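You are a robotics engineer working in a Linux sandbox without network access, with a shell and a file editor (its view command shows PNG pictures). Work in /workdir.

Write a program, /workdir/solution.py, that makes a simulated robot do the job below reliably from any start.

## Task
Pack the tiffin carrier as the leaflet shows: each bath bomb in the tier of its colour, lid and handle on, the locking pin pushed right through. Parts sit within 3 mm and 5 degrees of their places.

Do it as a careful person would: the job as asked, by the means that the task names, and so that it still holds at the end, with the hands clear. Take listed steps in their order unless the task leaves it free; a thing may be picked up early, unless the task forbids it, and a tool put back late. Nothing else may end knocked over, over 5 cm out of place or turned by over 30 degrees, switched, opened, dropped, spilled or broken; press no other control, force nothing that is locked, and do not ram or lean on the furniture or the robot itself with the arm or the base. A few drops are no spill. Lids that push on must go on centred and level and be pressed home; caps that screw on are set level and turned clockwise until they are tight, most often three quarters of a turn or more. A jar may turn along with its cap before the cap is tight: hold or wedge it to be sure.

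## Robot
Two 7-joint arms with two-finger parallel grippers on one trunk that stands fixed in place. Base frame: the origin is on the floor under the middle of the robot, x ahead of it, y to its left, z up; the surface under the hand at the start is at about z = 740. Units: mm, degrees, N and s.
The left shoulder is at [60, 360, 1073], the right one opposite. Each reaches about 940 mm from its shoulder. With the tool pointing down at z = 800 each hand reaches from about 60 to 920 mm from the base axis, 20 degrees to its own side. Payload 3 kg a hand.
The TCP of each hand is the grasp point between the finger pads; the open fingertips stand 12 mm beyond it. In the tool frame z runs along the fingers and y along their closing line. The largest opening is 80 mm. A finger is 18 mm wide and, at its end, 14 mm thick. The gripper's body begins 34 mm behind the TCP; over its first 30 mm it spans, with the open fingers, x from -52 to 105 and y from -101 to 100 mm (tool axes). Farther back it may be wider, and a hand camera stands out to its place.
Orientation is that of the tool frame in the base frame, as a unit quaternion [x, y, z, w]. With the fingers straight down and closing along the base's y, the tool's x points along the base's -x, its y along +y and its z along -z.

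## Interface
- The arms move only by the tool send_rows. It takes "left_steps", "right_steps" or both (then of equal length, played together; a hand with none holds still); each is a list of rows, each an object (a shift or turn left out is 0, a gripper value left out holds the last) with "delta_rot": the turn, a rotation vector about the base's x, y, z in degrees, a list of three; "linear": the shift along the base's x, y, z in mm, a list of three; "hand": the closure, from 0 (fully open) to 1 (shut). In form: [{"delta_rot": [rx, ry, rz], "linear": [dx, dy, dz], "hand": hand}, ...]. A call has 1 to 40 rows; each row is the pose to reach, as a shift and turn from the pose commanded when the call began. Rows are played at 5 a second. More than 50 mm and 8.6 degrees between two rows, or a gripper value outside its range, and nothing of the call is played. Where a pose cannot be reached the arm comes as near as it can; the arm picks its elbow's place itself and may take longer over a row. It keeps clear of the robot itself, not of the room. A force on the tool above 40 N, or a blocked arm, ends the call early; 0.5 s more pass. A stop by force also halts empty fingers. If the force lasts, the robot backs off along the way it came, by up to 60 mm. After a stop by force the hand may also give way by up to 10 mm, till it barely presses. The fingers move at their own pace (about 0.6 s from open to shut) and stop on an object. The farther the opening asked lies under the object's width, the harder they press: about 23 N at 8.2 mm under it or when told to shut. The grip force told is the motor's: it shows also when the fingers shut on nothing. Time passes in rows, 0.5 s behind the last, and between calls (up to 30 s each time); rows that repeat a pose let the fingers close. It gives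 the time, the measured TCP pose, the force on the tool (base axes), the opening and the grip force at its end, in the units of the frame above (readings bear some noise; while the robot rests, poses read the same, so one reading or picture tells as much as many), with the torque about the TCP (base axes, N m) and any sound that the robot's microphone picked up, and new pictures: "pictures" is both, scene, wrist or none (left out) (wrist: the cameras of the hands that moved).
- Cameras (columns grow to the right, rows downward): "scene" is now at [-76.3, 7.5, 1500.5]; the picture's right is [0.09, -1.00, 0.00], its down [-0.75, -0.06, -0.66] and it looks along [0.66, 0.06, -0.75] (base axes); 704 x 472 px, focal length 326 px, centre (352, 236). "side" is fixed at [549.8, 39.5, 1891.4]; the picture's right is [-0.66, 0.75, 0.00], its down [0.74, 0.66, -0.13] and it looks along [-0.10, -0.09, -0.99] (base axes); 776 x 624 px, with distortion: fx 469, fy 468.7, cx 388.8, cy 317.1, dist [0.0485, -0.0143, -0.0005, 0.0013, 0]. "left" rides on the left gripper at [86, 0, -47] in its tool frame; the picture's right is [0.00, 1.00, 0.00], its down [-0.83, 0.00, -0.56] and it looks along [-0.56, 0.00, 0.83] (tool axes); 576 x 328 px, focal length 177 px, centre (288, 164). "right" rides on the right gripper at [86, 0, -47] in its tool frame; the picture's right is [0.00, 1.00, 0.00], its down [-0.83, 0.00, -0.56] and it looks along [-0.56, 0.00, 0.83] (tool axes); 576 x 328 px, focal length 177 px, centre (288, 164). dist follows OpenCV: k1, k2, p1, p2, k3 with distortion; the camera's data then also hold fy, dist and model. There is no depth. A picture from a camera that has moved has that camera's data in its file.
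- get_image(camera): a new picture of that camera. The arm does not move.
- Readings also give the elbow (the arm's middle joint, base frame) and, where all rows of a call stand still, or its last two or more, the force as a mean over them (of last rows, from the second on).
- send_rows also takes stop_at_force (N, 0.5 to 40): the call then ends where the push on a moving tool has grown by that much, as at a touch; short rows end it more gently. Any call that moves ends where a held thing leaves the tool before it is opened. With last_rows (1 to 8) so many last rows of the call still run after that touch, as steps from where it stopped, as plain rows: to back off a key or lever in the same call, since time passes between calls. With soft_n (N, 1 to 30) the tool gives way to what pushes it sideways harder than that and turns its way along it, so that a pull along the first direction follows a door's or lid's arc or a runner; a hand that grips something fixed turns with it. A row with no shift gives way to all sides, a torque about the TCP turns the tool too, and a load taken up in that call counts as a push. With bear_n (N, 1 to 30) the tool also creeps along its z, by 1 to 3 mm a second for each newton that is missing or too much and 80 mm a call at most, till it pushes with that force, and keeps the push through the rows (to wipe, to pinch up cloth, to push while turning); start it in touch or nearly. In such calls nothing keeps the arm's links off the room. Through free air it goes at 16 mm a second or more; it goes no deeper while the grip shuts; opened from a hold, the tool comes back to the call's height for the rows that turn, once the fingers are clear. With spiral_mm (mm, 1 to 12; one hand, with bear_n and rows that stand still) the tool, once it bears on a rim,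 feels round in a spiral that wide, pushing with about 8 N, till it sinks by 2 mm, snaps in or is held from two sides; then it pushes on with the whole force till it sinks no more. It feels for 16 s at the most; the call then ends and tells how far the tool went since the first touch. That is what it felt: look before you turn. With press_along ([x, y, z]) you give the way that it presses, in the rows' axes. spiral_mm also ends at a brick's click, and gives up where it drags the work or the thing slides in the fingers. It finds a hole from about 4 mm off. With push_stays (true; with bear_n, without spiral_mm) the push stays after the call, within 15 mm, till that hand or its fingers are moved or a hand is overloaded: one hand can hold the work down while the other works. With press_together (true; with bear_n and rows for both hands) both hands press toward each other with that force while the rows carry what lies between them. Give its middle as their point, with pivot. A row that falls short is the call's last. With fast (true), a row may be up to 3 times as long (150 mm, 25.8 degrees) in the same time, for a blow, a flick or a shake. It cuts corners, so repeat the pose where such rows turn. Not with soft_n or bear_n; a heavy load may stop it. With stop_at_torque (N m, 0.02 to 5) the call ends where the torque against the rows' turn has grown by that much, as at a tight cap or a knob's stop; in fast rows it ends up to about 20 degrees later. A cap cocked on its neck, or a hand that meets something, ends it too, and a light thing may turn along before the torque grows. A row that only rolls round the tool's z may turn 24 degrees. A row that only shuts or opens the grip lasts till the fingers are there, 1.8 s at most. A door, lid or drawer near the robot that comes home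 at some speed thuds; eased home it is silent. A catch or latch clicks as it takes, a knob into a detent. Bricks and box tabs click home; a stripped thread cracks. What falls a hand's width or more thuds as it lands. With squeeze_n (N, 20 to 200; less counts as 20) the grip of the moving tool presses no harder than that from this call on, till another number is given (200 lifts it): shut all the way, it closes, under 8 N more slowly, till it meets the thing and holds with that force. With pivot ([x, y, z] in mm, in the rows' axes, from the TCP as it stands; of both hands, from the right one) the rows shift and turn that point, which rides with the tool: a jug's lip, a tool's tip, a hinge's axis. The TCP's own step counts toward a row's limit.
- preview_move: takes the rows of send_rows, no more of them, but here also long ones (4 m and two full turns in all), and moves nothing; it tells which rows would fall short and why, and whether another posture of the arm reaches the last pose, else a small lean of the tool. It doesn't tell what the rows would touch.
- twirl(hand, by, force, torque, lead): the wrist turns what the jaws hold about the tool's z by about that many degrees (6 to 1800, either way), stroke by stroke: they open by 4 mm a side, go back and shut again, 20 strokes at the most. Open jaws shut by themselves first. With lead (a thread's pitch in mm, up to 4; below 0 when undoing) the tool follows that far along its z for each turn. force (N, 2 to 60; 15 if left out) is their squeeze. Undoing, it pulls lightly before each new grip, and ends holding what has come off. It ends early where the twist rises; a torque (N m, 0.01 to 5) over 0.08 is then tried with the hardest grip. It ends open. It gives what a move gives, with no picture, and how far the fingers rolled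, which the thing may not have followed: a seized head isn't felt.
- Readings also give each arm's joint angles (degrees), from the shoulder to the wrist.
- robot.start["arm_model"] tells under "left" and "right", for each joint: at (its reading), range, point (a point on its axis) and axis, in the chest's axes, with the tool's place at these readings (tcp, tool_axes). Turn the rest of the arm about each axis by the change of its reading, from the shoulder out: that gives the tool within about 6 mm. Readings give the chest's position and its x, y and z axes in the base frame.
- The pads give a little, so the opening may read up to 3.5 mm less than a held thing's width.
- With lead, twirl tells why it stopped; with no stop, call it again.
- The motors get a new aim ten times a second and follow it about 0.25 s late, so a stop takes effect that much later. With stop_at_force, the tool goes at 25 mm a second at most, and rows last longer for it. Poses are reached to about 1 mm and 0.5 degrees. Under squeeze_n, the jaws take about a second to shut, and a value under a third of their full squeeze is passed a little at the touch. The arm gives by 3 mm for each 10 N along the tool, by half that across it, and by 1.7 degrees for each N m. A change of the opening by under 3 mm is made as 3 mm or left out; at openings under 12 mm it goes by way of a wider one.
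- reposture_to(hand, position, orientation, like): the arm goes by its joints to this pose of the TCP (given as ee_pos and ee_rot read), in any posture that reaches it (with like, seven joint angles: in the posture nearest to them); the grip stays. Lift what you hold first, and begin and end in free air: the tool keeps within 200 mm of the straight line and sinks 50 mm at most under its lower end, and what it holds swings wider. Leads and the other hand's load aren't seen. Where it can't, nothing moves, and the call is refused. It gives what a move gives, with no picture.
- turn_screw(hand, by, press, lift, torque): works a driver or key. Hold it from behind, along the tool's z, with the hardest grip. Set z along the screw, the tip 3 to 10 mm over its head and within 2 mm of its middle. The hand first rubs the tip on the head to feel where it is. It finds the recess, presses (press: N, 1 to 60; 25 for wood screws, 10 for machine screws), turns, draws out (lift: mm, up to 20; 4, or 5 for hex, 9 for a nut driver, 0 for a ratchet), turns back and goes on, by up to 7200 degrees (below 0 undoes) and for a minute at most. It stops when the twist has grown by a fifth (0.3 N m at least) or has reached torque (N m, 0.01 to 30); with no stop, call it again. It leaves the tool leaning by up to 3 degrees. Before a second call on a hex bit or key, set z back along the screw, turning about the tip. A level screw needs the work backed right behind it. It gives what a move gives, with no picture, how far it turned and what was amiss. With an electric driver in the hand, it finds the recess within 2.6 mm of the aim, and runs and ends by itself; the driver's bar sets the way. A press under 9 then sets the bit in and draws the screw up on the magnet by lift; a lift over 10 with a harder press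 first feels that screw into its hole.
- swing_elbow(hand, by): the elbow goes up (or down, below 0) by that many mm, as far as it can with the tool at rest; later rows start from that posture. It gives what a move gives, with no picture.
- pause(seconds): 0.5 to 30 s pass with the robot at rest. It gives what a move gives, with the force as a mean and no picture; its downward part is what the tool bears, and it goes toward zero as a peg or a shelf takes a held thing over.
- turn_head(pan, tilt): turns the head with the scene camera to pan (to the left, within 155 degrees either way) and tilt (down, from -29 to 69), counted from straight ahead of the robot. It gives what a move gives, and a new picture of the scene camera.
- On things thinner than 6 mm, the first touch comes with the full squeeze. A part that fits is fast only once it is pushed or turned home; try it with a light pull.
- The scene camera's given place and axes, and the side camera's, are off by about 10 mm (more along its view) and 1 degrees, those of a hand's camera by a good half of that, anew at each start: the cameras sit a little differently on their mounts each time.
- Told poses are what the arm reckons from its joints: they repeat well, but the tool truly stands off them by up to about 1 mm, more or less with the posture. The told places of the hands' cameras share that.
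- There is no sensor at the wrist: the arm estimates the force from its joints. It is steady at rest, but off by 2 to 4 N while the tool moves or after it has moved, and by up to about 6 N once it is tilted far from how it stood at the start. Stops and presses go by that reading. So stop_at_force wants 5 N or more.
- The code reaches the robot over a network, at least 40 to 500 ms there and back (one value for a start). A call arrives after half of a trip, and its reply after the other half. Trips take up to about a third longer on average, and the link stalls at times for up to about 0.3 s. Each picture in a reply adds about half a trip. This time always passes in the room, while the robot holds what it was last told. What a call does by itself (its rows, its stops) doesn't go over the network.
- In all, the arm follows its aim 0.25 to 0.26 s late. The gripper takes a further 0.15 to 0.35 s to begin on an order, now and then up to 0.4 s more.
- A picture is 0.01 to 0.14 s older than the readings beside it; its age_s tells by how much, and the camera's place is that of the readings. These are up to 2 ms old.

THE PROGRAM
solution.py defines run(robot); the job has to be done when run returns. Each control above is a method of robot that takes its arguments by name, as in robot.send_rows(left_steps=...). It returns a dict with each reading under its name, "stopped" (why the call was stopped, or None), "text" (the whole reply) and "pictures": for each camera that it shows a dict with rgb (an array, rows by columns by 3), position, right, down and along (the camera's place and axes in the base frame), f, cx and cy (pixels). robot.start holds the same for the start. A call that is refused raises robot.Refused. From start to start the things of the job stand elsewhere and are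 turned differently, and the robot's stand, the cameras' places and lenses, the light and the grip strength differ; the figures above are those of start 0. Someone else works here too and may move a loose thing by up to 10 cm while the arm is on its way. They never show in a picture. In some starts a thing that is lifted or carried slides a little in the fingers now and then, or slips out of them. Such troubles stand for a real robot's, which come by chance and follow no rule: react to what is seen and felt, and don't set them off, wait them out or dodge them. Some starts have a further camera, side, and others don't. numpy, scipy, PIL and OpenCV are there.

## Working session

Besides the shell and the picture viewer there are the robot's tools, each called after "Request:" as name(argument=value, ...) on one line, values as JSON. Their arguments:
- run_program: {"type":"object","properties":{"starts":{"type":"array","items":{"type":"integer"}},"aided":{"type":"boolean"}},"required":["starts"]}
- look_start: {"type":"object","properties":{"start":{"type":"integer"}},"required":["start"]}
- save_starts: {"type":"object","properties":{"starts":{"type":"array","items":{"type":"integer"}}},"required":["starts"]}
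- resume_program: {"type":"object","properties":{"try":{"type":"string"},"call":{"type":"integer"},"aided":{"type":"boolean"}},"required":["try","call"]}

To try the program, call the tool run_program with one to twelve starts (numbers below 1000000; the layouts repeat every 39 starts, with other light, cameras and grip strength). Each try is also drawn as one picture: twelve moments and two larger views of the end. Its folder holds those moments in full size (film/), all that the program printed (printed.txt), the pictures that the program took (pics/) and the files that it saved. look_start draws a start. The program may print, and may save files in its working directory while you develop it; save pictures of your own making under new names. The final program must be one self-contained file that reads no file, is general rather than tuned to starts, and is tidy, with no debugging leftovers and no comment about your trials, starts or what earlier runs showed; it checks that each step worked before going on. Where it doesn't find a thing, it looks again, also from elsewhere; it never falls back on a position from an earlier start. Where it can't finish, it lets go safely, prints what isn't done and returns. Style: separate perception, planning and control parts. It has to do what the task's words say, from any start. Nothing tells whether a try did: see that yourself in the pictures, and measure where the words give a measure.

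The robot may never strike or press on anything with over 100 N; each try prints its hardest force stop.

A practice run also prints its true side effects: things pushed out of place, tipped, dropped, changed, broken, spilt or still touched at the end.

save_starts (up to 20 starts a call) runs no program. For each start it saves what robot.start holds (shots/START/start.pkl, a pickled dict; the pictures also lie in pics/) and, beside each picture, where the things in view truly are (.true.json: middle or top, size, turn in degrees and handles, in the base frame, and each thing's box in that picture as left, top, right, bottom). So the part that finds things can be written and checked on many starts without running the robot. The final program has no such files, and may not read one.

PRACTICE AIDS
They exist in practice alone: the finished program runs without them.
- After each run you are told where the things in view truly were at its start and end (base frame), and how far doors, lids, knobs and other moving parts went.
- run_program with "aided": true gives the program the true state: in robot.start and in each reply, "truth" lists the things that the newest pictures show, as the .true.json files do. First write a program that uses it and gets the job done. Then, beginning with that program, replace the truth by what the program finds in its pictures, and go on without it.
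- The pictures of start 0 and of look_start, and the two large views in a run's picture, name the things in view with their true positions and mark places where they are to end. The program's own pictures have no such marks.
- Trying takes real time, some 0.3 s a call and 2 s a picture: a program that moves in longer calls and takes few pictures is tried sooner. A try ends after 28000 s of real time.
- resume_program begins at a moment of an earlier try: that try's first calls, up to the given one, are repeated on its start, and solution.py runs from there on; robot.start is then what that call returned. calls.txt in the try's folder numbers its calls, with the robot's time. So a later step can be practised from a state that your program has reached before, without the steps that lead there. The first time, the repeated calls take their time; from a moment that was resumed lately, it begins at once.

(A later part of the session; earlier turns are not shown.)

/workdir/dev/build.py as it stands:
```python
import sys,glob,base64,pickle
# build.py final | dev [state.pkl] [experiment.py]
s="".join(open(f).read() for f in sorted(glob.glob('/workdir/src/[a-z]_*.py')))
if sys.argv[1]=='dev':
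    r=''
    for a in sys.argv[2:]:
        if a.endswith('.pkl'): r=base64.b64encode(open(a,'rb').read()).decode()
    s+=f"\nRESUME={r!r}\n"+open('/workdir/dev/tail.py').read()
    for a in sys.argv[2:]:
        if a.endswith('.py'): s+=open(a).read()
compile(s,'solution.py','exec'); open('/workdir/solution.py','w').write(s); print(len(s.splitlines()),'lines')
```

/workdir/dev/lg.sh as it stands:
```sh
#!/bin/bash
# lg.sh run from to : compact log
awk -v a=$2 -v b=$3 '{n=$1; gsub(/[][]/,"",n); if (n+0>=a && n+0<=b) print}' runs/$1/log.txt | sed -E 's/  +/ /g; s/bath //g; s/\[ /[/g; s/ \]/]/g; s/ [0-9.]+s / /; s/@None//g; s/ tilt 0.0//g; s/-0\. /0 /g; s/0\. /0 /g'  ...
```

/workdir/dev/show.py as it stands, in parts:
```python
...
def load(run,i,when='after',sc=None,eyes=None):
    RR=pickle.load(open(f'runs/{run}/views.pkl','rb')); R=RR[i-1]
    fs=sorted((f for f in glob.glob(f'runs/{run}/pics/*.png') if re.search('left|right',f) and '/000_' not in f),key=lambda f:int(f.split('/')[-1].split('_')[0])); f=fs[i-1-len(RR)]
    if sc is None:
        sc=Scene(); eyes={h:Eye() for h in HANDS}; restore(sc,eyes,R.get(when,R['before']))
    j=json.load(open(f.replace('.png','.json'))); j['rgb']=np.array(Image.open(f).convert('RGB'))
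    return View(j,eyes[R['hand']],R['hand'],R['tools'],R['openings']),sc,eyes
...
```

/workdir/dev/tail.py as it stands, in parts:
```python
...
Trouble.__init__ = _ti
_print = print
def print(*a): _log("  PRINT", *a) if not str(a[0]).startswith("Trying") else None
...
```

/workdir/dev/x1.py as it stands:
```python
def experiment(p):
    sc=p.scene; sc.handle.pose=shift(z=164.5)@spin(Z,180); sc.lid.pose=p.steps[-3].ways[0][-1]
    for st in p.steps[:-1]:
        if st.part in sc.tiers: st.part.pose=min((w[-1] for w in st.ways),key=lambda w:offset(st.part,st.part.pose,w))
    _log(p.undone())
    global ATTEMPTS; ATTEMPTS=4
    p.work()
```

Request:
resume_program(try="022_start0", call=352, aided=true)

```text
start 0: the program crashed; ended at 583 s after 0 calls; force stops 0; side effects: none; picture: runs/024_start0/film.png
truly, at the start (base frame, mm): tiffin frame middle [644.0, 48.0, 834.0], turned 86.0 degrees; green tier middle [724.0, 439.0, 759.0], turned -61.0 degrees; green bath bomb middle [449.0, -9.0, 751.0], turned -10.0 degrees; yellow tier middle [525.0, 249.0, 759.0], turned -100.0 degrees; yellow bath bomb middle [452.0, -192.0, 751.0], turned 158.0 degrees; pink tier middle [652.0, 247.0, 759.0], turned 175.0 degrees; pink bath bomb middle [386.0, -90.0, 751.0], turned -137.0 degrees; blue tier middle [539.0, 418.0, 759.0], turned -142.0 degrees; blue bath bomb middle [531.0, -39.0, 751.0], turned -112.0 degrees; tiffin lid middle [536.0, -355.0, 755.0], turned 97.0 degrees; tiffin handle middle [593.0, -155.0, 786.0], turned -79.0 degrees; locking pin middle [552.0, -167.0, 763.0], turned -79.0 degrees; handle rest middle [574.0, -159.0, 752.0], turned -79.0 degrees; leaflet middle [869.0, 126.0, 873.0], turned -97.0 degrees
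truly, at the end (base frame, mm): tiffin frame middle [643.0, 47.0, 834.0], turned 85.0 degrees; green tier middle [643.0, 48.0, 765.0], turned -95.0 degrees; yellow tier middle [643.0, 48.0, 799.0], turned -95.0 degrees; pink tier middle [643.0, 48.0, 833.0], turned 85.0 degrees; blue tier middle [643.0, 47.0, 867.0], turned -94.0 degrees; tiffin lid middle [643.0, 47.0, 895.0], turned 119.0 degrees; tiffin handle middle [643.0, 47.0, 942.0], turned -95.0 degrees; locking pin middle [552.0, -167.0, 763.0], turned -79.0 degrees; leaflet middle [869.0, 126.0, 873.0], turned -97.0 degrees; handle rest middle [574.0, -159.0, 752.0], turned -79.0 degrees
Traceback (most recent call last):
  File "solution.py", line 1753, in run
    try: (experiment if "experiment" in globals() else Packer.work)(p)
         ~~~~~~~~~~~~~~~~~~~~~~~~~~~~~~~~~~~~~~~~~~~~~~~~~~~~~~~~~~^^^
  File "solution.py", line 1764, in experiment
    _log(p.undone())
    ~~~~^^^^^^^^^^^^
  File "solution.py", line 1662, in _log
    def _log(*a): print(f"[{_N['calls']}]", *a, file=_LOG, flush=True)
                  ~~~~~^^^^^^^^^^^^^^^^^^^^^^^^^^^^^^^^^^^^^^^^^^^^^^^
TypeError: print() got an unexpected keyword argument 'file'

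During handling of the above exception, another exception occurred:

Traceback (most recent call last):
  File "solution.py", line 1756, in run
    except Exception: _log(_tb.format_exc()); _print("EXC", _tb.format_exc().splitlines()[-1][:150])
                      ~~~~^^^^^^^^^^^^^^^^^^
  File "solution.py", line 1662, in _log
    def _log(*a): print(f"[{_N['calls']}]", *a, file=_LOG, flush=True)
                  ~~~~~^^^^^^^^^^^^^^^^^^^^^^^^^^^^^^^^^^^^^^^^^^^^^^^
TypeError: print() got an unexpected keyword argument 'file'
```

```bash
cd /workdir; sed -i 's/^def _log(\*a): print(/def _log(*a): _print(/; s/^_print = print$/import builtins; _print = builtins.print/' dev/tail.py; python dev/build.py dev runs/022_start0/state352.pkl dev/x1.py
```

```text
1766 lines
```

Request:
resume_program(try="022_start0", call=352, aided=true)

```text
start 0: the program ran to its end; ended at 648 s after 33 calls; force stops 0; side effects: none; picture: runs/025_start0/film.png
truly, at the start (base frame, mm): tiffin frame middle [644.0, 48.0, 834.0], turned 86.0 degrees; green tier middle [724.0, 439.0, 759.0], turned -61.0 degrees; green bath bomb middle [449.0, -9.0, 751.0], turned -10.0 degrees; yellow tier middle [525.0, 249.0, 759.0], turned -100.0 degrees; yellow bath bomb middle [452.0, -192.0, 751.0], turned 158.0 degrees; pink tier middle [652.0, 247.0, 759.0], turned 175.0 degrees; pink bath bomb middle [386.0, -90.0, 751.0], turned -137.0 degrees; blue tier middle [539.0, 418.0, 759.0], turned -142.0 degrees; blue bath bomb middle [531.0, -39.0, 751.0], turned -112.0 degrees; tiffin lid middle [536.0, -355.0, 755.0], turned 97.0 degrees; tiffin handle middle [593.0, -155.0, 786.0], turned -79.0 degrees; locking pin middle [552.0, -167.0, 763.0], turned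 -79.0 degrees; handle rest middle [574.0, -159.0, 752.0], turned -79.0 degrees; leaflet middle [869.0, 126.0, 873.0], turned -97.0 degrees
truly, at the end (base frame, mm): tiffin frame middle [643.0, 47.0, 834.0], turned 85.0 degrees; green tier middle [643.0, 48.0, 765.0], turned -94.0 degrees; yellow tier middle [643.0, 48.0, 799.0], turned -95.0 degrees; pink tier middle [643.0, 48.0, 833.0], turned 85.0 degrees; blue tier middle [643.0, 47.0, 867.0], turned -94.0 degrees; tiffin lid middle [643.0, 47.0, 895.0], turned 120.0 degrees; tiffin handle middle [644.0, 48.0, 942.0], turned -94.0 degrees; locking pin middle [643.0, 44.0, 916.0], turned -94.0 degrees
calls 385 pics 12 undone [] troubles [] moves []
```

```bash
cd /workdir; dev/lg.sh 025_start0 0 1000 xxx 200 | head -90
```

```text
[352] [Step(part=locking pin, target=frame, ways=[[array([[1. , 0 , 0 , -190.3],
 [0 , 1. , 0 , 0.],
 [0 , 0 , 1. , 176.2],
 [0 , 0 , 0 , 1.]]), array([[1. , 0 , 0 , -175.3],
 [0 , 1. , 0 , 0.],
 [0 , 0 , 1. , 176.2],
 [0 , 0 , 0 , 1.]]), array([[1. , 0 , 0 , -158.3],
 [0 , 1. , 0 , 0.],
 [0 , 0 , 1. , 176.2],
 [0 , 0 , 0 , 1.]]), array([[1. , 0 , 0 , -127.3],
 [0 , 1. , 0 , 0.],
 [0 , 0 , 1. , 176.2],
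 [0 , 0 , 0 , 1.]]), array([[1. , 0 , 0 , -92.3],
 [0 , 1. , 0 , 0.],
 [0 , 0 , 1. , 176.2],
 [0 , 0 , 0 , 1.]]), array([[1. , 0 , 0 , -53.],
 [0 , 1. , 0 , 0.],
 [0 , 0 , 1. , 176.2],
 [0 , 0 , 0 , 1.]])], [array([[1. , 0 , 0 , -190.3],
 [0 , 1. , 0.3, 0.],
 [0 , -0.3, 1. , 176.2],
 [0 , 0 , 0 , 1.]]), array([[1. , 0 , 0 , -175.3],
 [0 , 1. , 0.3, 0.],
 [0 , -0.3, 1. , 176.2],
 [0 , 0 , 0 , 1.]]), array([[1. , 0 , 0 , -158.3],
 [0 , 1. , 0.3, 0.],
 [0 , -0.3, 1. , 176.2],
 [0 , 0 , 0 , 1.]]), array([[1. , 0 , 0 , -127.3],
 [0 , 1. , 0.3, 0.],
 [0 , -0.3, 1. , 176.2],
 [0 , 0 , 0 , 1.]]), array([[1. , 0 , 0 , -92.3],
 [0 , 1. , 0.3, 0.],
 [0 , -0.3, 1. , 176.2],
 [0 , 0 , 0 , 1.]]), array([[1. , 0 , 0 , -53.],
 [0 , 1. , 0.3, 0.],
 [0 , -0.3, 1. , 176.2],
 [0 , 0 , 0 , 1.]])], [array([[1. , 0 , 0 , -190.3],
 [0 , 1. , -0.3, 0.],
 [0 , 0.3, 1. , 176.2],
 [0 , 0 , 0 , 1.]]), array([[1. , 0 , 0 , -175.3],
 [0 , 1. , -0.3, 0.],
 [0 , 0.3, 1. , 176.2],
 [0 , 0 , 0 , 1.]]), array([[1. , 0 , 0 , -158.3],
 [0 , 1. , -0.3, 0.],
 [0 , 0.3, 1. , 176.2],
 [0 , 0 , 0 , 1.]]), array([[1. , 0 , 0 , -127.3],
 [0 , 1. , -0.3, 0.],
 [0 , 0.3, 1. , 176.2],
 [0 , 0 , 0 , 1.]]), array([[1. , 0 , 0 , -92.3],
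 [0 , 1. , -0.3, 0.],
 [0 , 0.3, 1. , 176.2],
 [0 , 0 , 0 , 1.]]), array([[1. , 0 , 0 , -53.],
 [0 , 1. , -0.3, 0.],
 [0 , 0.3, 1. , 176.2],
 [0 , 0 , 0 , 1.]])], [array([[1. , 0 , 0 , -190.3],
 [0 , 0.9, 0.5, 0.],
 [0 , -0.5, 0.9, 176.2],
 [0 , 0 , 0 , 1.]]), array([[1. , 0 , 0 , -175.3],
 [0 , 0.9, 0.5, 0.],
 [0 , -0.5, 0.9, 176.2],
 [0 , 0 , 0 , 1.]]), array([[1. , 0 , 0 , -158.3],
 [0 , 0.9, 0.5, 0.],
 [0 , -0.5, 0.9, 176.2],
 [0 , 0 , 0 , 1.]]), array([[1. , 0 , 0 , -127.3],
 [0 , 0.9, 0.5, 0.],
 [0 , -0.5, 0.9, 176.2],
 [0 , 0 , 0 , 1.]]), array([[1. , 0 , 0 , -92.3],
 [0 , 0.9, 0.5, 0.],
 [0 , -0.5, 0.9, 176.2],
 [0 , 0 , 0 , 1.]]), array([[1. , 0 , 0 , -53.],
 [0 , 0.9, 0.5, 0.],
 [0 , -0.5, 0.9, 176.2],
 [0 , 0 , 0 , 1.]])], [array([[1. , 0 , 0 , -190.3],
 [0 , 0.9, -0.5, 0.],
 [0 , 0.5, 0.9, 176.2],
 [0 , 0 , 0 , 1.]]), array([[1. , 0 , 0 , -175.3],
 [0 , 0.9, -0.5, 0.],
 [0 , 0.5, 0.9, 176.2],
 [0 , 0 , 0 , 1.]]), array([[1. , 0 , 0 , -158.3],
 [0 , 0.9, -0.5, 0.],
 [0 , 0.5, 0.9, 176.2],
 [0 , 0 , 0 , 1.]]), array([[1. , 0 , 0 , -127.3],
 [0 , 0.9, -0.5, 0.],
 [0 , 0.5, 0.9, 176.2],
 [0 , 0 , 0 , 1.]]), array([[1. , 0 , 0 , -92.3],
 [0 , 0.9, -0.5, 0.],
 [0 , 0.5, 0.9, 176.2],
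 [0 , 0 , 0 , 1.]]), array([[1. , 0 , 0 , -53.],
 [0 , 0.9, -0.5, 0.],
 [0 , 0.5, 0.9, 176.2],
```

```bash
cd /workdir; sed -i '/_log(p.undone())/d' dev/x1.py; dev/lg.sh 025_start0 1 1000 xxx 200 | tail -n +2 | head -90; grep -h '"locking pin"' -A0 shots/0/pics/000_scene.true.json | head -c 0; python - <<'EOF'
import pickle
V=pickle.load(open('/workdir/runs/025_start0/views.pkl','rb'))
print(V[-1]['truth'].get('locking pin'),V[-1]['truth'].get('frame'))
EOF
```

```text
[352] ADVANCE locking pin None []
[353] grip right 26 -> 27.0 0.1
[353] route right [643. 48. 1029.] [643. 48. 1119.] [571. -265. 897.] [571. -265. 807.]
[357] go right [571. -265. 807.] [0.6 0.3] [3 29 -2 123 55 53 36] dq 15.0
[358] pic [1] locking pin [561. -215.4 761.8] yaw 101.3 tilt 0.4 sup 0.73/105 ERR [-0.8 0.5 -0.8] 0.3
[359] slide True miss [0 0.4 0.1 0 -0.2 0.2] F [-0.6 0.9 3.3]
[360] pic [1, 2] locking pin [560.9 -215.5 761.8] yaw 101.2 tilt 0.4 sup 0.84/232 ERR [-0.8 0.4 -0.8] 0.2
[361] slide True miss [0.5 0.6 0.1 0 -0.2 0.2] F [0.6 0.2 1.4]
[362] grip right 0 -> 13.8 23.0
[364] pic [3] locking pin@right slip [0 -0.3 0 -0.3 -0.7 0.2] sup 0.89/124 ERR [-1.2 0.5 -0.5] -0.3 T1
[364] cpu 5s
[364] ADVANCE locking pin right []
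[364] route right [563. -231. 800.] [625. -158. 1009.] [625. -158. 919.]
[366] go right [625. -158. 919.] [0.6 0.4] [10 19 2 121 61 45 60] dq 7.0
[366] align [190.3 0 176.2]
[367] pic [4] frame [642.9 47.2 740.] yaw -94.6 sup 0.56/194 ERR [-0.1 0.2 -0.1] 0.4
[367] pic [4] locking pin@right slip [0 -0.3 0.8 -0.7 0 0.5] sup 0.88/128 ERR [0.4 0.2 -0.2] -0.5 T1
[367] level True locking pin@right slip [0 -0.3 0.8 -0.7 -0.1 0.5] ERR [0.4 0.2 -0.4] -0.5 T1
[368] slide True miss [0.3 -0.3 -0.5 0.3 -0.2 0.5] F [-2.4 1.9 0.4]
[369] pic [5] frame [643. 47.6 740.] yaw -94.5 sup 0.51/188 ERR [0 0.6 -0.1] 0.5
[369] pic [5] locking pin@right slip [-0.1 -0.1 1. -0.7 0.2 0.5] sup 0.91/128 ERR [0.1 0.5 -0.5] -0.0 T1
[369] level True locking pin@right slip [-0.1 -0.1 1. -0.7 0.2 0.5] ERR [0.1 0.5 -0.5] -0.0 T1
[370] slide True miss [0.3 0.2 -0.2 0 -0.1 -0.] F [-1.4 0.5 1.]
[371] pic [6] frame [643.1 47.6 740.] yaw -94.6 sup 0.54/188 ERR [0.1 0.6 -0.1] 0.4
[371] pic [6] locking pin@right slip [0 -0.2 1. -0.6 0.3 0.4] sup 0.86/129 ERR [0.5 0.6 -0.5] -0.5 T1
[371] level True locking pin@right slip [0 -0.2 1. -0.6 0.1 0.4] ERR [0.5 0.6 -0.6] -0.5 T1
[371] left [0.1 0.2 -0.2 0 -0.1 -0.1]
[372] slide True miss [0.1 0.2 0.6 0 0.2 -0.] F [1.5 1.3 1.2]
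[373] pic [7] frame [642.9 47.5 740.] yaw -94.4 sup 0.51/209 ERR [-0.1 0.5 -0.1] 0.6
[373] pic [7] locking pin@right slip [0 -0.2 0.5 -0.6 0 0.4] sup 0.85/124 ERR [-0.3 0.1 -1.2] -0.4 T1
[373] at [175.6 -0.5 175.9]
[374] slide True miss [0 0 0.5 0 0.2 -0.] F [-0.1 1.2 1.6]
[375] pic [8] frame [642.8 47.4 740.] yaw -94.3 sup 0.52/222 ERR [-0.2 0.4 -0.1] 0.7
[375] pic [8] locking pin@right slip [-0.4 -0.1 0.8 -0.6 -1.1 0.4] sup 0.86/113 ERR [0.3 0.1 -2.8] -0.4 T1
[375] at [158.5 -0.5 175.3]
[376] slide True miss [0.3 -0.3 0.3 0 0.2 -0.] F [-0.7 0.3 0.7]
[377] pic [9] frame [642.6 46.8 740.] yaw -94.2 sup 0.56/244 ERR [-0.4 -0.2 -0.1] 0.8
[377] pic [9] locking pin@right slip [-0.2 0 0.3 -0.6 -0.8 0.4] sup 0.88/89 ERR [0.6 0.2 -1.7] -0.4 T1
[377] at [126.7 -0.6 176.1]
[378] slide True miss [-0.2 -0.3 -0.1 0 0.2 -0.] F [-0.2 0 1.6]
[379] pic [10] frame [642.6 46.6 740.] yaw -93.3 sup 0.53/274 ERR [-0.4 -0.4 -0.1] 1.7
[379] pic [10] locking pin@right slip [-0.1 0.2 0.5 -0.2 0.8 0.1] sup 0.77/56 ERR [-0.3 0.4 0.4] 0.0 T1
[379] at [91.2 -1.2 176.8]
[380] slide True miss [0 0.5 0.5 -0.1 0.2 0.] F [-0.6 -2.7 0.5]
[381] pic [11] frame [644.3 48. 740.] yaw -94.7 sup 0.57/234 ERR [1.3 1. -0.1] 0.3
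[381] pic [11] locking pin@right slip [-0.1 0.2 0.5 -0.2 0.8 0.1] sup 0.50/5 ERR [-0.1 0.7 -0.1] -0.1 T1
[381] at [53.3 -0.6 176.2]
[382] grip right 23.8 -> 24.0 0.0
[384] pic [12] frame [644.3 47.7 740.] yaw -94.7 sup 0.58/236 ERR [1.3 0.7 -0.1] 0.3
[384] track True [12] locking pin@frame [53.1 -0.7 176.2] yaw -179.5 tilt 0.1 sup 0.81/22 ERR [-0.1 0.6 0.3] -0.2
[384] cpu [0 0.] ERR [1. 0.7 0.2] -0.7
[384] route right [636. -56. 962.] [400 -430 1330.]
[385] go right [400 -430 1330.] [0.5 0.2] [12 -34 -14 112 -8 102 -2] dq 23.0
{'name': 'locking pin', 'centre': [643.0, 44.0, 916.0], 'size': [139.0, 14.0, 14.0], 'yaw': -94.0, 'tilt': 0, 'foot_top_z': [908.0, 923.0]} {'name': 'tiffin frame', 'centre': [643.0, 47.0, 834.0], 'size': [99.0, 88.0, 188.0], 'yaw': 85.0, 'tilt': 0, 'foot_top_z': [740.0, 928.0]}
```

View /workdir/runs/025_start0/film.png

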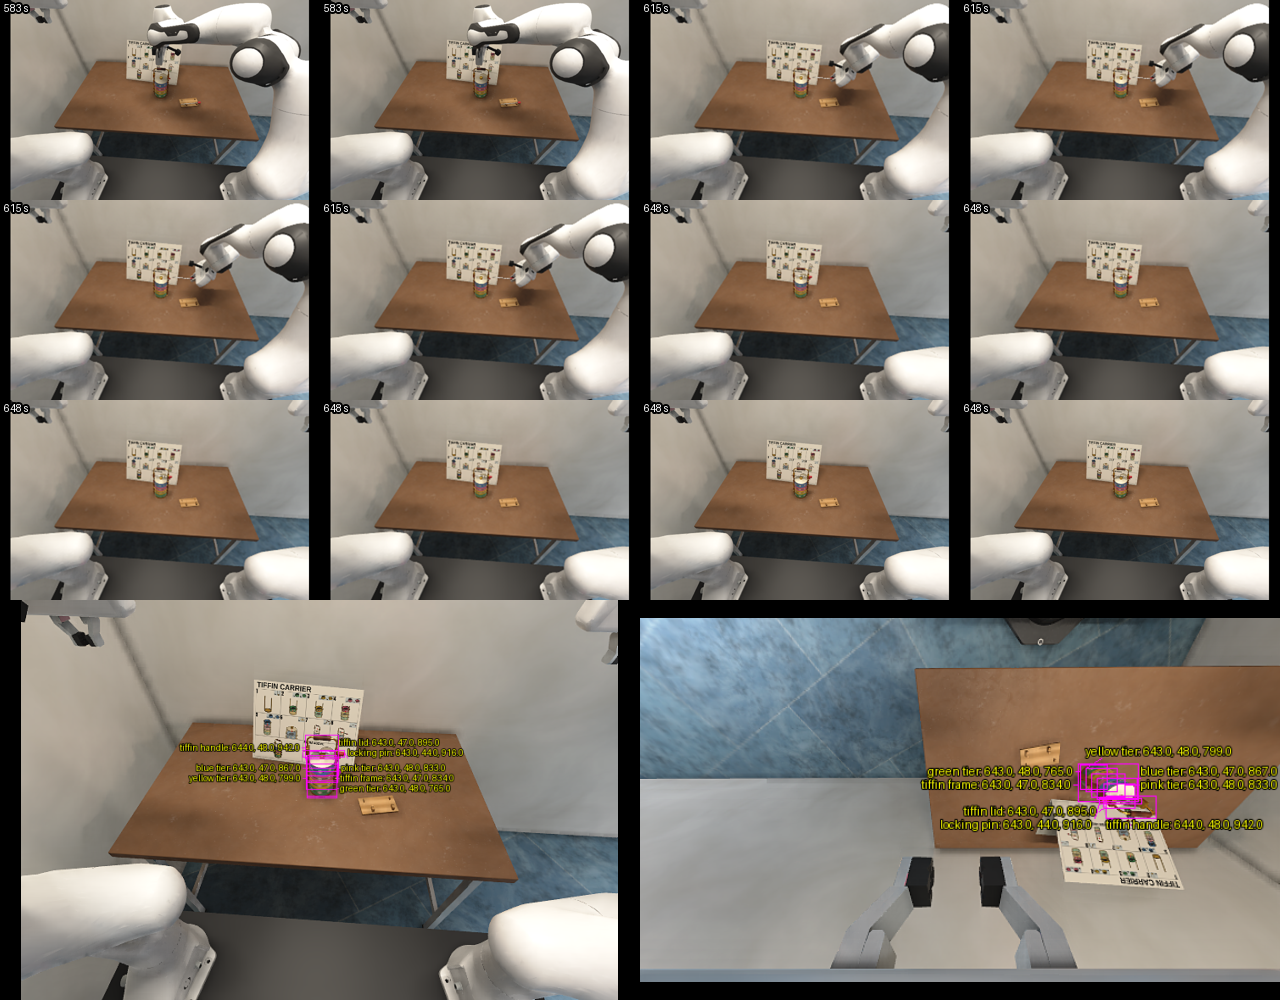

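```bash
cd /workdir; python dev/build.py dev
```

```text
1759 lines
```

Request:
run_program(starts=[6,3], aided=true)

```text
start 6: the program ran to its end; ended at 586 s after 348 calls; force stops 0; side effects: tk pin is still touched; picture: runs/026_start6/film.png
truly, at the start (base frame, mm): tiffin frame middle [741.0, 162.0, 834.0], turned -124.0 degrees; green tier middle [817.0, 505.0, 759.0], turned 84.0 degrees; green bath bomb middle [564.0, 101.0, 751.0], turned -142.0 degrees; yellow tier middle [562.0, 288.0, 759.0], turned -121.0 degrees; yellow bath bomb middle [478.0, -113.0, 751.0], turned -87.0 degrees; pink tier middle [723.0, 354.0, 759.0], turned -62.0 degrees; pink bath bomb middle [487.0, 13.0, 751.0], turned 123.0 degrees; blue tier middle [641.0, 536.0, 759.0], turned -106.0 degrees; blue bath bomb middle [601.0, 7.0, 751.0], turned 53.0 degrees; tiffin lid middle [663.0, -259.0, 755.0], turned -166.0 degrees; tiffin handle middle [788.0, -79.0, 753.0], turned -62.0 degrees; locking pin middle [686.0, -91.0, 763.0], turned -86.0 degrees; handle rest middle [709.0, -86.0, 752.0], turned -86.0 degrees
truly, at the end (base frame, mm): tiffin frame middle [741.0, 162.0, 834.0], turned -125.0 degrees; green tier middle [741.0, 162.0, 765.0], turned 55.0 degrees; green bath bomb middle [742.0, 162.0, 764.0], turned -162.0 degrees; yellow tier middle [741.0, 162.0, 799.0], turned -125.0 degrees; yellow bath bomb middle [741.0, 162.0, 798.0], turned -82.0 degrees; pink tier middle [742.0, 162.0, 833.0], turned -125.0 degrees; pink bath bomb middle [743.0, 161.0, 832.0], turned 56.0 degrees; blue tier middle [741.0, 161.0, 867.0], turned -125.0 degrees; blue bath bomb middle [741.0, 162.0, 866.0], turned 14.0 degrees; tiffin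 lid middle [741.0, 161.0, 895.0], turned -134.0 degrees; tiffin handle middle [741.0, 161.0, 942.0], turned -124.0 degrees; locking pin middle [663.0, 45.0, 915.0], turned -126.0 degrees; handle rest middle [709.0, -86.0, 752.0], turned -86.0 degrees; leaflet middle [1003.0, 100.0, 873.0], turned -85.0 degrees
EXC 
calls 348 pics 117 undone [locking pin] troubles ["285:the handle can't be taken as it seems to lie"] moves []

start 3: the program ran to its end; ended at 710 s after 415 calls; force stops 0; side effects: none; picture: runs/026_start3/film.png
truly, at the start (base frame, mm): tiffin frame middle [597.0, 156.0, 834.0], turned -102.0 degrees; green tier middle [761.0, 459.0, 759.0], turned -23.0 degrees; green bath bomb middle [493.0, 47.0, 751.0], turned -82.0 degrees; yellow tier middle [544.0, 318.0, 759.0], turned -7.0 degrees; yellow bath bomb middle [527.0, -151.0, 751.0], turned 117.0 degrees; pink tier middle [762.0, 197.0, 759.0], turned 149.0 degrees; pink bath bomb middle [639.0, -82.0, 751.0], turned -65.0 degrees; blue tier middle [578.0, 467.0, 759.0], turned -62.0 degrees; blue bath bomb middle [600.0, 15.0, 751.0], turned 96.0 degrees; tiffin lid middle [725.0, -215.0, 755.0], turned -138.0 degrees; tiffin handle middle [862.0, -119.0, 778.0], turned 72.0 degrees; locking pin middle [741.0, -66.0, 753.0], turned -96.0 degrees; handle rest middle [736.0, -28.0, 752.0], turned -96.0 degrees
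truly, at the end (base frame, mm): tiffin frame middle [598.0, 156.0, 834.0], turned -101.0 degrees; green tier middle [597.0, 157.0, 765.0], turned -101.0 degrees; green bath bomb middle [598.0, 157.0, 764.0], turned -130.0 degrees; yellow tier middle [598.0, 157.0, 799.0], turned -101.0 degrees; yellow bath bomb middle [597.0, 157.0, 798.0], turned 89.0 degrees; pink tier middle [598.0, 156.0, 833.0], turned 79.0 degrees; pink bath bomb middle [598.0, 156.0, 832.0], turned -52.0 degrees; blue tier middle [598.0, 156.0, 867.0], turned -100.0 degrees; blue bath bomb middle [597.0, 156.0, 866.0], turned 90.0 degrees; tiffin lid middle [597.0, 156.0, 895.0], turned -94.0 degrees; tiffin handle middle [598.0, 157.0, 942.0], turned 79.0 degrees; locking pin middle [597.0, 153.0, 916.0], turned -101.0 degrees
calls 415 pics 127 undone [] troubles ["350:the frame isn't where it was", "364:the frame isn't where it was", "384:the frame isn't where it was"] moves []
```

```bash
cd /workdir; ls runs | tail -3
```

```text
025_start0
026_start3
026_start6
```

```bash
cd /workdir; tail -32 runs/026_start6/log.txt | cut -c1-170; echo; dev/lg.sh 026_start3 335 420 'slide True\|route\|grip' 170
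```

```text
  File "solution.py", line 1631, in work
    self.advance(step)
    ~~~~~~~~~~~~^^^^^^
  File "solution.py", line 1681, in g
    t = _time.process_time(); r = f(self, *a, **k)
                                  ~^^^^^^^^^^^^^^^
  File "solution.py", line 1617, in advance
    self.deliver(step if load in (step.part, step.target) else None)
    ~~~~~~~~~~~~^^^^^^^^^^^^^^^^^^^^^^^^^^^^^^^^^^^^^^^^^^^^^^^^^^^^
  File "solution.py", line 1595, in deliver
    self.insert(aim, way)
    ~~~~~~~~~~~^^^^^^^^^^
  File "solution.py", line 1539, in insert
    self.align(step, way[0])
    ~~~~~~~~~~^^^^^^^^^^^^^^
  File "solution.py", line 1681, in g
    t = _time.process_time(); r = f(self, *a, **k)
                                  ~^^^^^^^^^^^^^^^
  File "solution.py", line 1526, in align
    self.scene.level_pin(view)
    ~~~~~~~~~~~~~~~~~~~~^^^^^^
  File "solution.py", line 1681, in g
    t = _time.process_time(); r = f(self, *a, **k)
                                  ~^^^^^^^^^^^^^^^
  File "solution.py", line 717, in level_pin
    logs = np.log(sample(view.rgb, tips[outward]) + 10)
                  ~~~~~~^^^^^^^^^^^^^^^^^^^^^^^^^
  File "solution.py", line 378, in sample
    values = cv2.remap(image, grid.reshape(-1, width, 2), None, cv2.INTER_LINEAR, borderValue=(border,) * 3)
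cv2.error: OpenCV(4.12.0) /io/opencv/modules/imgproc/src/imgwarp.cpp:1703: error: (-215:Assertion failed) !_map1.empty() in function 'remap'



[337] go right [400 -430 1330.] [0.4 0.5] [-15 -33 3 112 1 101 -13] dq 4.0
[339] go right [730 -170 795.] [0.1 0.4] [-11 50 24 96 47 38 61] dq 1.0
[340] pic [105] locking pin [736.7 -113.7 748.3] yaw 83.8 tilt 5.1 sup 0.78/99 ERR [1.1 1.7 -0.3] -0.2 T5
[342] pic [105, 106] locking pin [736.4 -113.6 748.3] yaw 83.7 tilt 5.1 sup 0.79/220 ERR [0.8 1.8 -0.3] -0.3 T5
[346] pic [107] locking pin@right slip [-0.2 -0.6 0.5 -0.1 -0.3 0.2] sup 0.93/125 ERR [0.8 1.8 0.] -0.5 T5
[346] cpu 3s
[346] ADVANCE locking pin right []
[349] go right [557. -46. 926.] [0.3 0.3] [-3 16 34 129 66 23 70] dq 26.0
[349] align [190.3 0 176.2]
[350] FIND [108] frame False ERR [1.3 -0.2 -0.1] -0.6
[350] LOSE frame {'name': 'tiffin frame', 'centre': [597.0, 156.0, 834.0], 'size': [99.0, 88.0, 188.0], 'yaw': -101.0, 'tilt': 0, 'foot_top_z': [740.0, 928.0]}
[350] TROUBLE the frame isn't where it was
[351] ADVANCE locking pin right [frame]
[354] go right [517. 156. 942.] [0.6 0.3] [22 36 32 92 -21 58 61] dq 32.0
[357] go right [620 31. 1008.] [0.5 0.3] [-3 37 49 89 -29 68 -49] dq 49.0
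[358] FIND [109, 110] frame True ERR [0.6 0.3 -0.1] -0.0
[358] cpu 3s
[358] ADVANCE locking pin right []
[361] go right [559. -46. 926.] [0.2 0.3] [-6 17 37 129 64 22 70] dq 29.0
[361] align [190.3 0 176.2]
[362] pic [111] frame [598.2 157.5 740.] yaw -101.1 sup 0.50/200 ERR [1.2 1.5 -0.1] -0.1
[362] pic [111] locking pin@right slip [0.1 -0.3 0.1 -0.5 0 0.4] sup 0.93/124 ERR [0.8 1.4 0.2] -0.4 T1
[362] level True locking pin@right slip [0.1 -0.3 0.1 -0.5 -1. 0.4] ERR [0.8 1.3 -1.] -0.4 T1
[364] FIND [112] frame False ERR [1.2 1.5 -0.1] -0.1
[364] LOSE frame {'name': 'tiffin frame', 'centre': [597.0, 156.0, 834.0], 'size': [99.0, 88.0, 188.0], 'yaw': -101.0, 'tilt': 0, 'foot_top_z': [740.0, 928.0]}
[364] TROUBLE the frame isn't where it was
[365] ADVANCE locking pin right [frame]
[368] go right [516. 158. 942.] [0.4 0.3] [21 37 34 91 -23 58 61] dq 34.0
[372] go right [620 33. 1008.] [0.7 0.1] [-3 37 49 89 -29 68 -49] dq 49.0
[373] FIND [113, 114] frame True ERR [0.7 0.4 -0.1] -0.2
[373] cpu 3s
[373] ADVANCE locking pin right []
[379] go right [558. -46. 926.] [0.5 0.6] [-7 17 38 129 64 23 70] dq 30.0
[379] align [-190.3 0 176.2]
[380] pic [115] frame [598.5 157.8 740.] yaw 78.6 sup 0.47/197 ERR [1.5 1.8 -0.1] -0.4
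[380] pic [115] locking pin@right slip [0.1 -0.3 0.4 -0.5 -0.3 0.4] sup 0.92/126 ERR [1.1 2. -0.6] -0.6
[380] level True locking pin@right slip [0.1 -0.3 0.4 -0.5 -0.3 0.4] ERR [1.1 2. -0.6] -0.6
[382] pic [116] frame [598.3 157.7 740.] yaw 78.8 sup 0.45/206 ERR [1.3 1.7 -0.1] -0.2
[382] pic [116] locking pin@right slip [0.2 0 0.7 -0.4 -0.1 0.3] sup 0.93/126 ERR [0.7 1.5 0.2] -0.1
[382] level True locking pin@right slip [0.2 0 0.7 -0.4 -0.2 0.3] ERR [0.7 1.5 0.1] -0.1
[384] FIND [117] frame False ERR [1.3 1.7 -0.1] -0.2
[384] LOSE frame {'name': 'tiffin frame', 'centre': [597.0, 156.0, 834.0], 'size': [99.0, 88.0, 188.0], 'yaw': -101.0, 'tilt': 0, 'foot_top_z': [740.0, 928.0]}
[384] TROUBLE the frame isn't where it was
[385] ADVANCE locking pin right [frame]
[388] go right [517. 158. 942.] [0.3 0.1] [22 37 33 91 -23 59 62] dq 33.0
[391] go right [620 33. 1008.] [0.5 0.1] [-4 38 50 89 -30 68 -48] dq 50.0
[392] FIND [118, 119] frame True ERR [0.7 0.2 -0.1] -0.1
[392] cpu 2s
[392] ADVANCE locking pin right []
[395] go right [558. -46. 926.] [0.7 0.4] [-8 17 38 129 62 23 72] dq 31.0
[395] align [190.3 0 176.2]
[396] pic [120] frame [598.1 157.6 740.] yaw -101.2 sup 0.48/196 ERR [1.1 1.6 -0.1] -0.2
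[396] pic [120] locking pin@right slip [0.3 -0.4 0.5 -0.5 -0.1 0.4] sup 0.93/127 ERR [0.4 1.9 0.] 0.0 T1
[396] level True locking pin@right slip [0.3 -0.4 0.5 -0.5 -0.2 0.4] ERR [0.4 1.8 -0.2] 0.0 T1
[398] pic [121] frame [598.2 157.9 740.] yaw -101.2 sup 0.48/202 ERR [1.2 1.9 -0.1] -0.2
[398] pic [121] locking pin@right slip [0.3 -0.4 0.8 -0.5 -0.2 0.4] sup 0.94/128 ERR [0.7 1.3 0.3] -0.5
[398] level True locking pin@right slip [0.3 -0.4 0.8 -0.5 -0.3 0.4] ERR [0.7 1.3 0.1] -0.5
[398] left [0.3 -0.1 0.2 -0.2 -0.1 0.2]
[400] pic [122] frame [597.8 157.6 740.] yaw -101.0 sup 0.46/222 ERR [0.8 1.6 -0.1] -0.0
[400] pic [122] locking pin@right slip [0.3 -0.2 0.7 -0.6 -1.6 0.5] sup 0.85/125 ERR [1. 1.9 -2.] -0.6
[400] at [174.8 -0.3 176.]
[402] pic [123] frame [597.4 157.5 740.] yaw -100.9 sup 0.55/236 ERR [0.4 1.5 -0.1] 0.1
[402] pic [123] locking pin@right slip [0.3 -0.5 0.6 -0.7 -1.6 0.6] sup 0.91/110 ERR [0.5 1.2 -2.2] -0.7
[402] at [158. -0.2 175.8]
[404] pic [124] frame [597.5 157. 740.] yaw -100.9 sup 0.61/271 ERR [0.5 1. -0.1] 0.1
[404] pic [124] locking pin@right slip [0.3 -0.6 0.6 -0.8 -1.5 0.7] sup 0.88/89 ERR [1.3 1.3 -1.] -0.8
[404] at [126. -0.6 175.9]
[406] pic [125] frame [597.4 157.3 740.] yaw -101.5 sup 0.58/262 ERR [0.4 1.3 -0.1] -0.5
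[406] pic [125] locking pin@right slip [0 0.1 0.7 -0.2 -1.4 0.] sup 0.80/54 ERR [0.6 2.2 -1.5] -0.0
[406] at [91.7 1. 176.3]
[408] pic [126] frame [597.9 157.5 740.] yaw -101.0 sup 0.78/241 ERR [-0.1 1.5 -0.1] 0.0
[408] pic [126] locking pin@right slip [0 0.1 0.7 -0.2 -1.4 0.] sup 0.50/5 ERR [0.7 1.8 -1.8] -0.0
[408] at [52.6 0.3 176.]
[411] pic [127] frame [599.2 158. 740.] yaw -101.2 sup 0.66/242 ERR [1.2 2. -0.1] -0.2
[411] track True [127] locking pin@frame [53.1 -1.1 176.2] yaw 179.5 tilt 0.5 sup 0.79/23 ERR [0.9 2. 0.6] -0.7
[411] cpu [0 0.] ERR [1.6 2. 0.2] -0.2
[415] go right [400 -430 1330.] [0.9 0.5] [-8 -33 -2 112 -2 101 -10] dq 4.0
```

```bash
cd /workdir; dev/lg.sh 026_start6 280 350 'slide True\|route\|grip' 170 | grep '^\['| head -70; python dev/show.py 026_start3 108 112 123 sc=2 cols=1 box=100,0,480,328
```

```text
[280] pic [94] frame [741.3 161.5 740.] yaw -125.8 sup 0.55/310 ERR [0.3 -0.5 -0.1] -0.8
[280] pic [94] lid@right slip [0.1 0 0.5 -1.2 0 0.3] sup 0.62/103 ERR [0.7 1.1 -1.9] T1
[280] at [-0.9 0.1 155.1]
[282] pic [95] frame [740.7 161.5 740.] yaw -125.1 sup 0.51/357 ERR [-0.3 -0.5 -0.1] -0.1
[282] pic [95] lid@right slip [0.7 0.1 0.2 -0.9 -0.4 0.3] sup 0.85/48 ERR [0.4 0.8 -1.8] T1
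[282] at [-0.8 0.6 141.2]
[285] pic [96] frame [740.9 161.2 740.] yaw -125.5 sup 0.62/347 ERR [-0.1 -0.8 -0.1] -0.5
[285] track True [96] lid@frame [-0.2 0.3 139.6] yaw 59.7 tilt 1.1 sup 0.89/69 ERR [0.3 -0.1 -1.4]
[285] cpu [0 0.] ERR [-0.1 0.2 0.8]
[285] ADVANCE handle None []
[285] LOSE handle {'name': 'tiffin handle', 'centre': [788.0, -79.0, 753.0], 'size': [106.0, 21.0, 76.0], 'yaw': -62.0, 'tilt': 97, 'foot_top_z': [735.0, 771.0]}
[285] TROUBLE the handle can't be taken as it seems to lie
[285] ADVANCE handle None [handle]
[287] go right [674. -96. 942.] [0.4 0.2] [23 28 1 98 0 54 23] dq 1.0
[289] go right [770 -177. 942.] [0.5 0.3] [4 42 15 77 -12 63 -80] dq 15.0
[290] FIND [97, 98] handle True ERR [0.5 0.7 -4.2] -0.5 T97
[290] cpu 1s
[290] ADVANCE handle None []
[292] go right [796. -128. 812.] [0.7 0.1] [2 67 29 56 -29 66 -179] dq 29.0
[293] pic [99] handle [755.8 -96.4 750.4] yaw 118.4 tilt 92.5 sup 0.67/225 ERR [0.8 0.4 -4.2] 0.4 T97
[295] pic [99, 100] handle [755.7 -96.4 750.4] yaw 118.6 tilt 92.5 sup 0.67/488 ERR [0.7 0.5 -4.2] 0.6 T97
[299] pic [101] handle@right slip [-0.5 0.2 -1.2 0.4 -4.3 -0.1] sup 0.90/259 ERR [0.5 0.2 -0.9] -0.4 T97
[299] cpu 1s
[299] ADVANCE handle right []
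[303] go right [709. 126. 962.] [0.6 0.2] [59 70 -16 51 -81 84 -60] dq 15.0
[303] align [0 0 202.7]
[304] pic [102] frame [741.8 161.8 740.] yaw -124.6 sup 0.80/50 ERR [0.8 -0.2 -0.1] 0.4
[304] pic [102] handle@right slip [-0.2 -0.1 -0.5 0.1 -7.3 -0.4] sup 0.85/269 ERR [0.2 0.6 0.1] 0.2 T3
[306] pic [103] frame [742.1 161.7 740.] yaw -124.3 sup 0.75/39 ERR [1.1 -0.3 -0.1] 0.7
[306] pic [103] handle@right slip [-0.1 0 -0.4 0.1 -7.5 -0.3] sup 0.82/268 ERR [0.4 0.6 -0.1] -0.4
[308] pic [104] frame [741.5 161.7 740.] yaw -124.4 sup 0.82/39 ERR [0.5 -0.3 -0.1] 0.6
[308] pic [104] handle@right slip [-0.3 0 -0.6 0.1 -7.5 -0.3] sup 0.81/266 ERR [0.1 -0.2 0.1] -0.4
[310] pic [105] frame [741.9 161. 740.] yaw -123.9 sup 0.79/38 ERR [0.9 -1. -0.1] 1.1
[310] pic [105] handle@right slip [0.1 0.1 -0.2 0.1 -7.5 -0.3] sup 0.84/268 ERR [0.4 -0.5 0.4] -0.5
[312] pic [106] frame [742.3 161.6 740.] yaw -124.2 sup 0.74/41 ERR [1.3 -0.4 -0.1] 0.8
[312] pic [106] handle@right slip [-0.2 -0.2 -0.3 0 -7.4 -0.3] sup 0.82/267 ERR [0.3 -0.2 0.8] 0.1
[312] left [1.1 1. 0.4 0.4 -0.1 -0.3]
[313] align [0 0 190.7]
[314] pic [107] frame [741. 161. 740.] yaw -124.0 sup 0.74/45 ERR [0 -1. -0.1] 1.0
[314] pic [107] handle@right slip [-0.2 -0.1 0 0.1 -7.4 -0.3] sup 0.82/262 ERR [0.8 0.6 0.5] 0.0
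[316] pic [108] frame [741. 161.2 740.] yaw -124.0 sup 0.76/45 ERR [0 -0.8 -0.1] 1.0
[316] pic [108] handle@right slip [0 0.1 -0.1 0.1 -7.3 -0.4] sup 0.81/263 ERR [0.4 0.2 0.1] 0.0
[318] pic [109] frame [740.5 160.9 740.] yaw -124.0 sup 0.70/45 ERR [-0.5 -1.1 -0.1] 1.0
[318] pic [109] handle@right slip [-0.2 0.3 -0.2 0.2 -7.4 -0.3] sup 0.82/260 ERR [0.1 0.4 -0.1] 0.1 T1
[320] pic [110] frame [740.6 160.9 740.] yaw -123.9 sup 0.69/46 ERR [-0.4 -1.1 -0.1] 1.1
[320] pic [110] handle@right slip [-0.5 -0.1 -0.2 0.1 -7.4 -0.3] sup 0.82/262 ERR [0.1 0.6 0.6] -0.0
[320] left [-0.5 -0.4 0.6 0.4 0.1 0.1]
[322] pic [111] frame [740 161.1 740.] yaw -124.1 sup 0.65/43 ERR [-1. -0.9 -0.1] 0.9
[322] pic [111] handle@right slip [-0.2 0 -0.2 0.1 -7.5 -0.3] sup 0.80/257 ERR [-0.1 0 -0.2] 0.0
[322] at [-1.2 0.4 179.3]
[324] pic [112] frame [740 160.9 740.] yaw -124.0 sup 0.64/48 ERR [-1. -1.1 -0.1] 1.0
[324] pic [112] handle@right slip [0.1 0 -0.3 0 -7.4 -0.4] sup 0.80/261 ERR [-0.1 0.6 0.3] -0.1
[324] at [-1. 0.5 164.8]
[327] pic [113] frame [741.3 161.6 740.] yaw -124.2 sup 0.79/404 ERR [0.3 -0.4 -0.1] 0.8
[327] track True [113] handle@frame [0 -0.8 164.8] yaw 179.9 tilt 1.4 sup 0.89/224 ERR [0.3 0.6 0.3] -0.3 T1
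[327] cpu [0 0.] ERR [0.3 0.6 0.] -0.2 T1
[327] ADVANCE locking pin None []
[328] NOROUTE right [692. -174. 816.] [345.6 140.] [64 75 -17 49 -81 88 -57] dq 136.0
[331] go right [400 -430 1330.] [0.7 0.3] [25 -37 -22 111 -13 104 4] dq 37.0
[332] reposture right [-11. -32.8 -0.2 111.7 -0.4 101.1 -11.4]
[336] go right [692. -174. 816.] [0.7 0.5] [-2 40 16 104 17 37 82] dq 5.0
[337] pic [114] locking pin [689.2 -141. 761.6] yaw 93.9 tilt 0.6 sup 0.81/112 ERR [-0.1 -0.2 -0.8] -0.1
[339] pic [114, 115] locking pin [689.4 -140.7 761.6] yaw 93.9 tilt 0.6 sup 0.87/250 ERR [0.1 0.1 -0.8] -0.1
[343] pic [116] locking pin@right slip [-1. 0.2 0.6 0.1 2.3 -0.3] sup 0.93/148 ERR [-0.3 -0.2 0.8] 0.1
[343] cpu 5s
[343] ADVANCE locking pin right []
[347] go right [625. -5. 920.] [0.4 0.5] [-11 35 48 113 -85 39 -146] dq 69.0
[347] align [190.3 0 176.2]
[348] pic [117] frame [741.3 161.6 740.] yaw -124.2 sup 0.26/18 ERR [0.3 -0.4 -0.1] 0.8
[348] pic [117] locking pin@right slip [-0.3 0.2 -0.5 -0.2 -3.6 0.3] sup 0.79/144 ERR [1.6 -1.3 -3.] -1.3 T30
```

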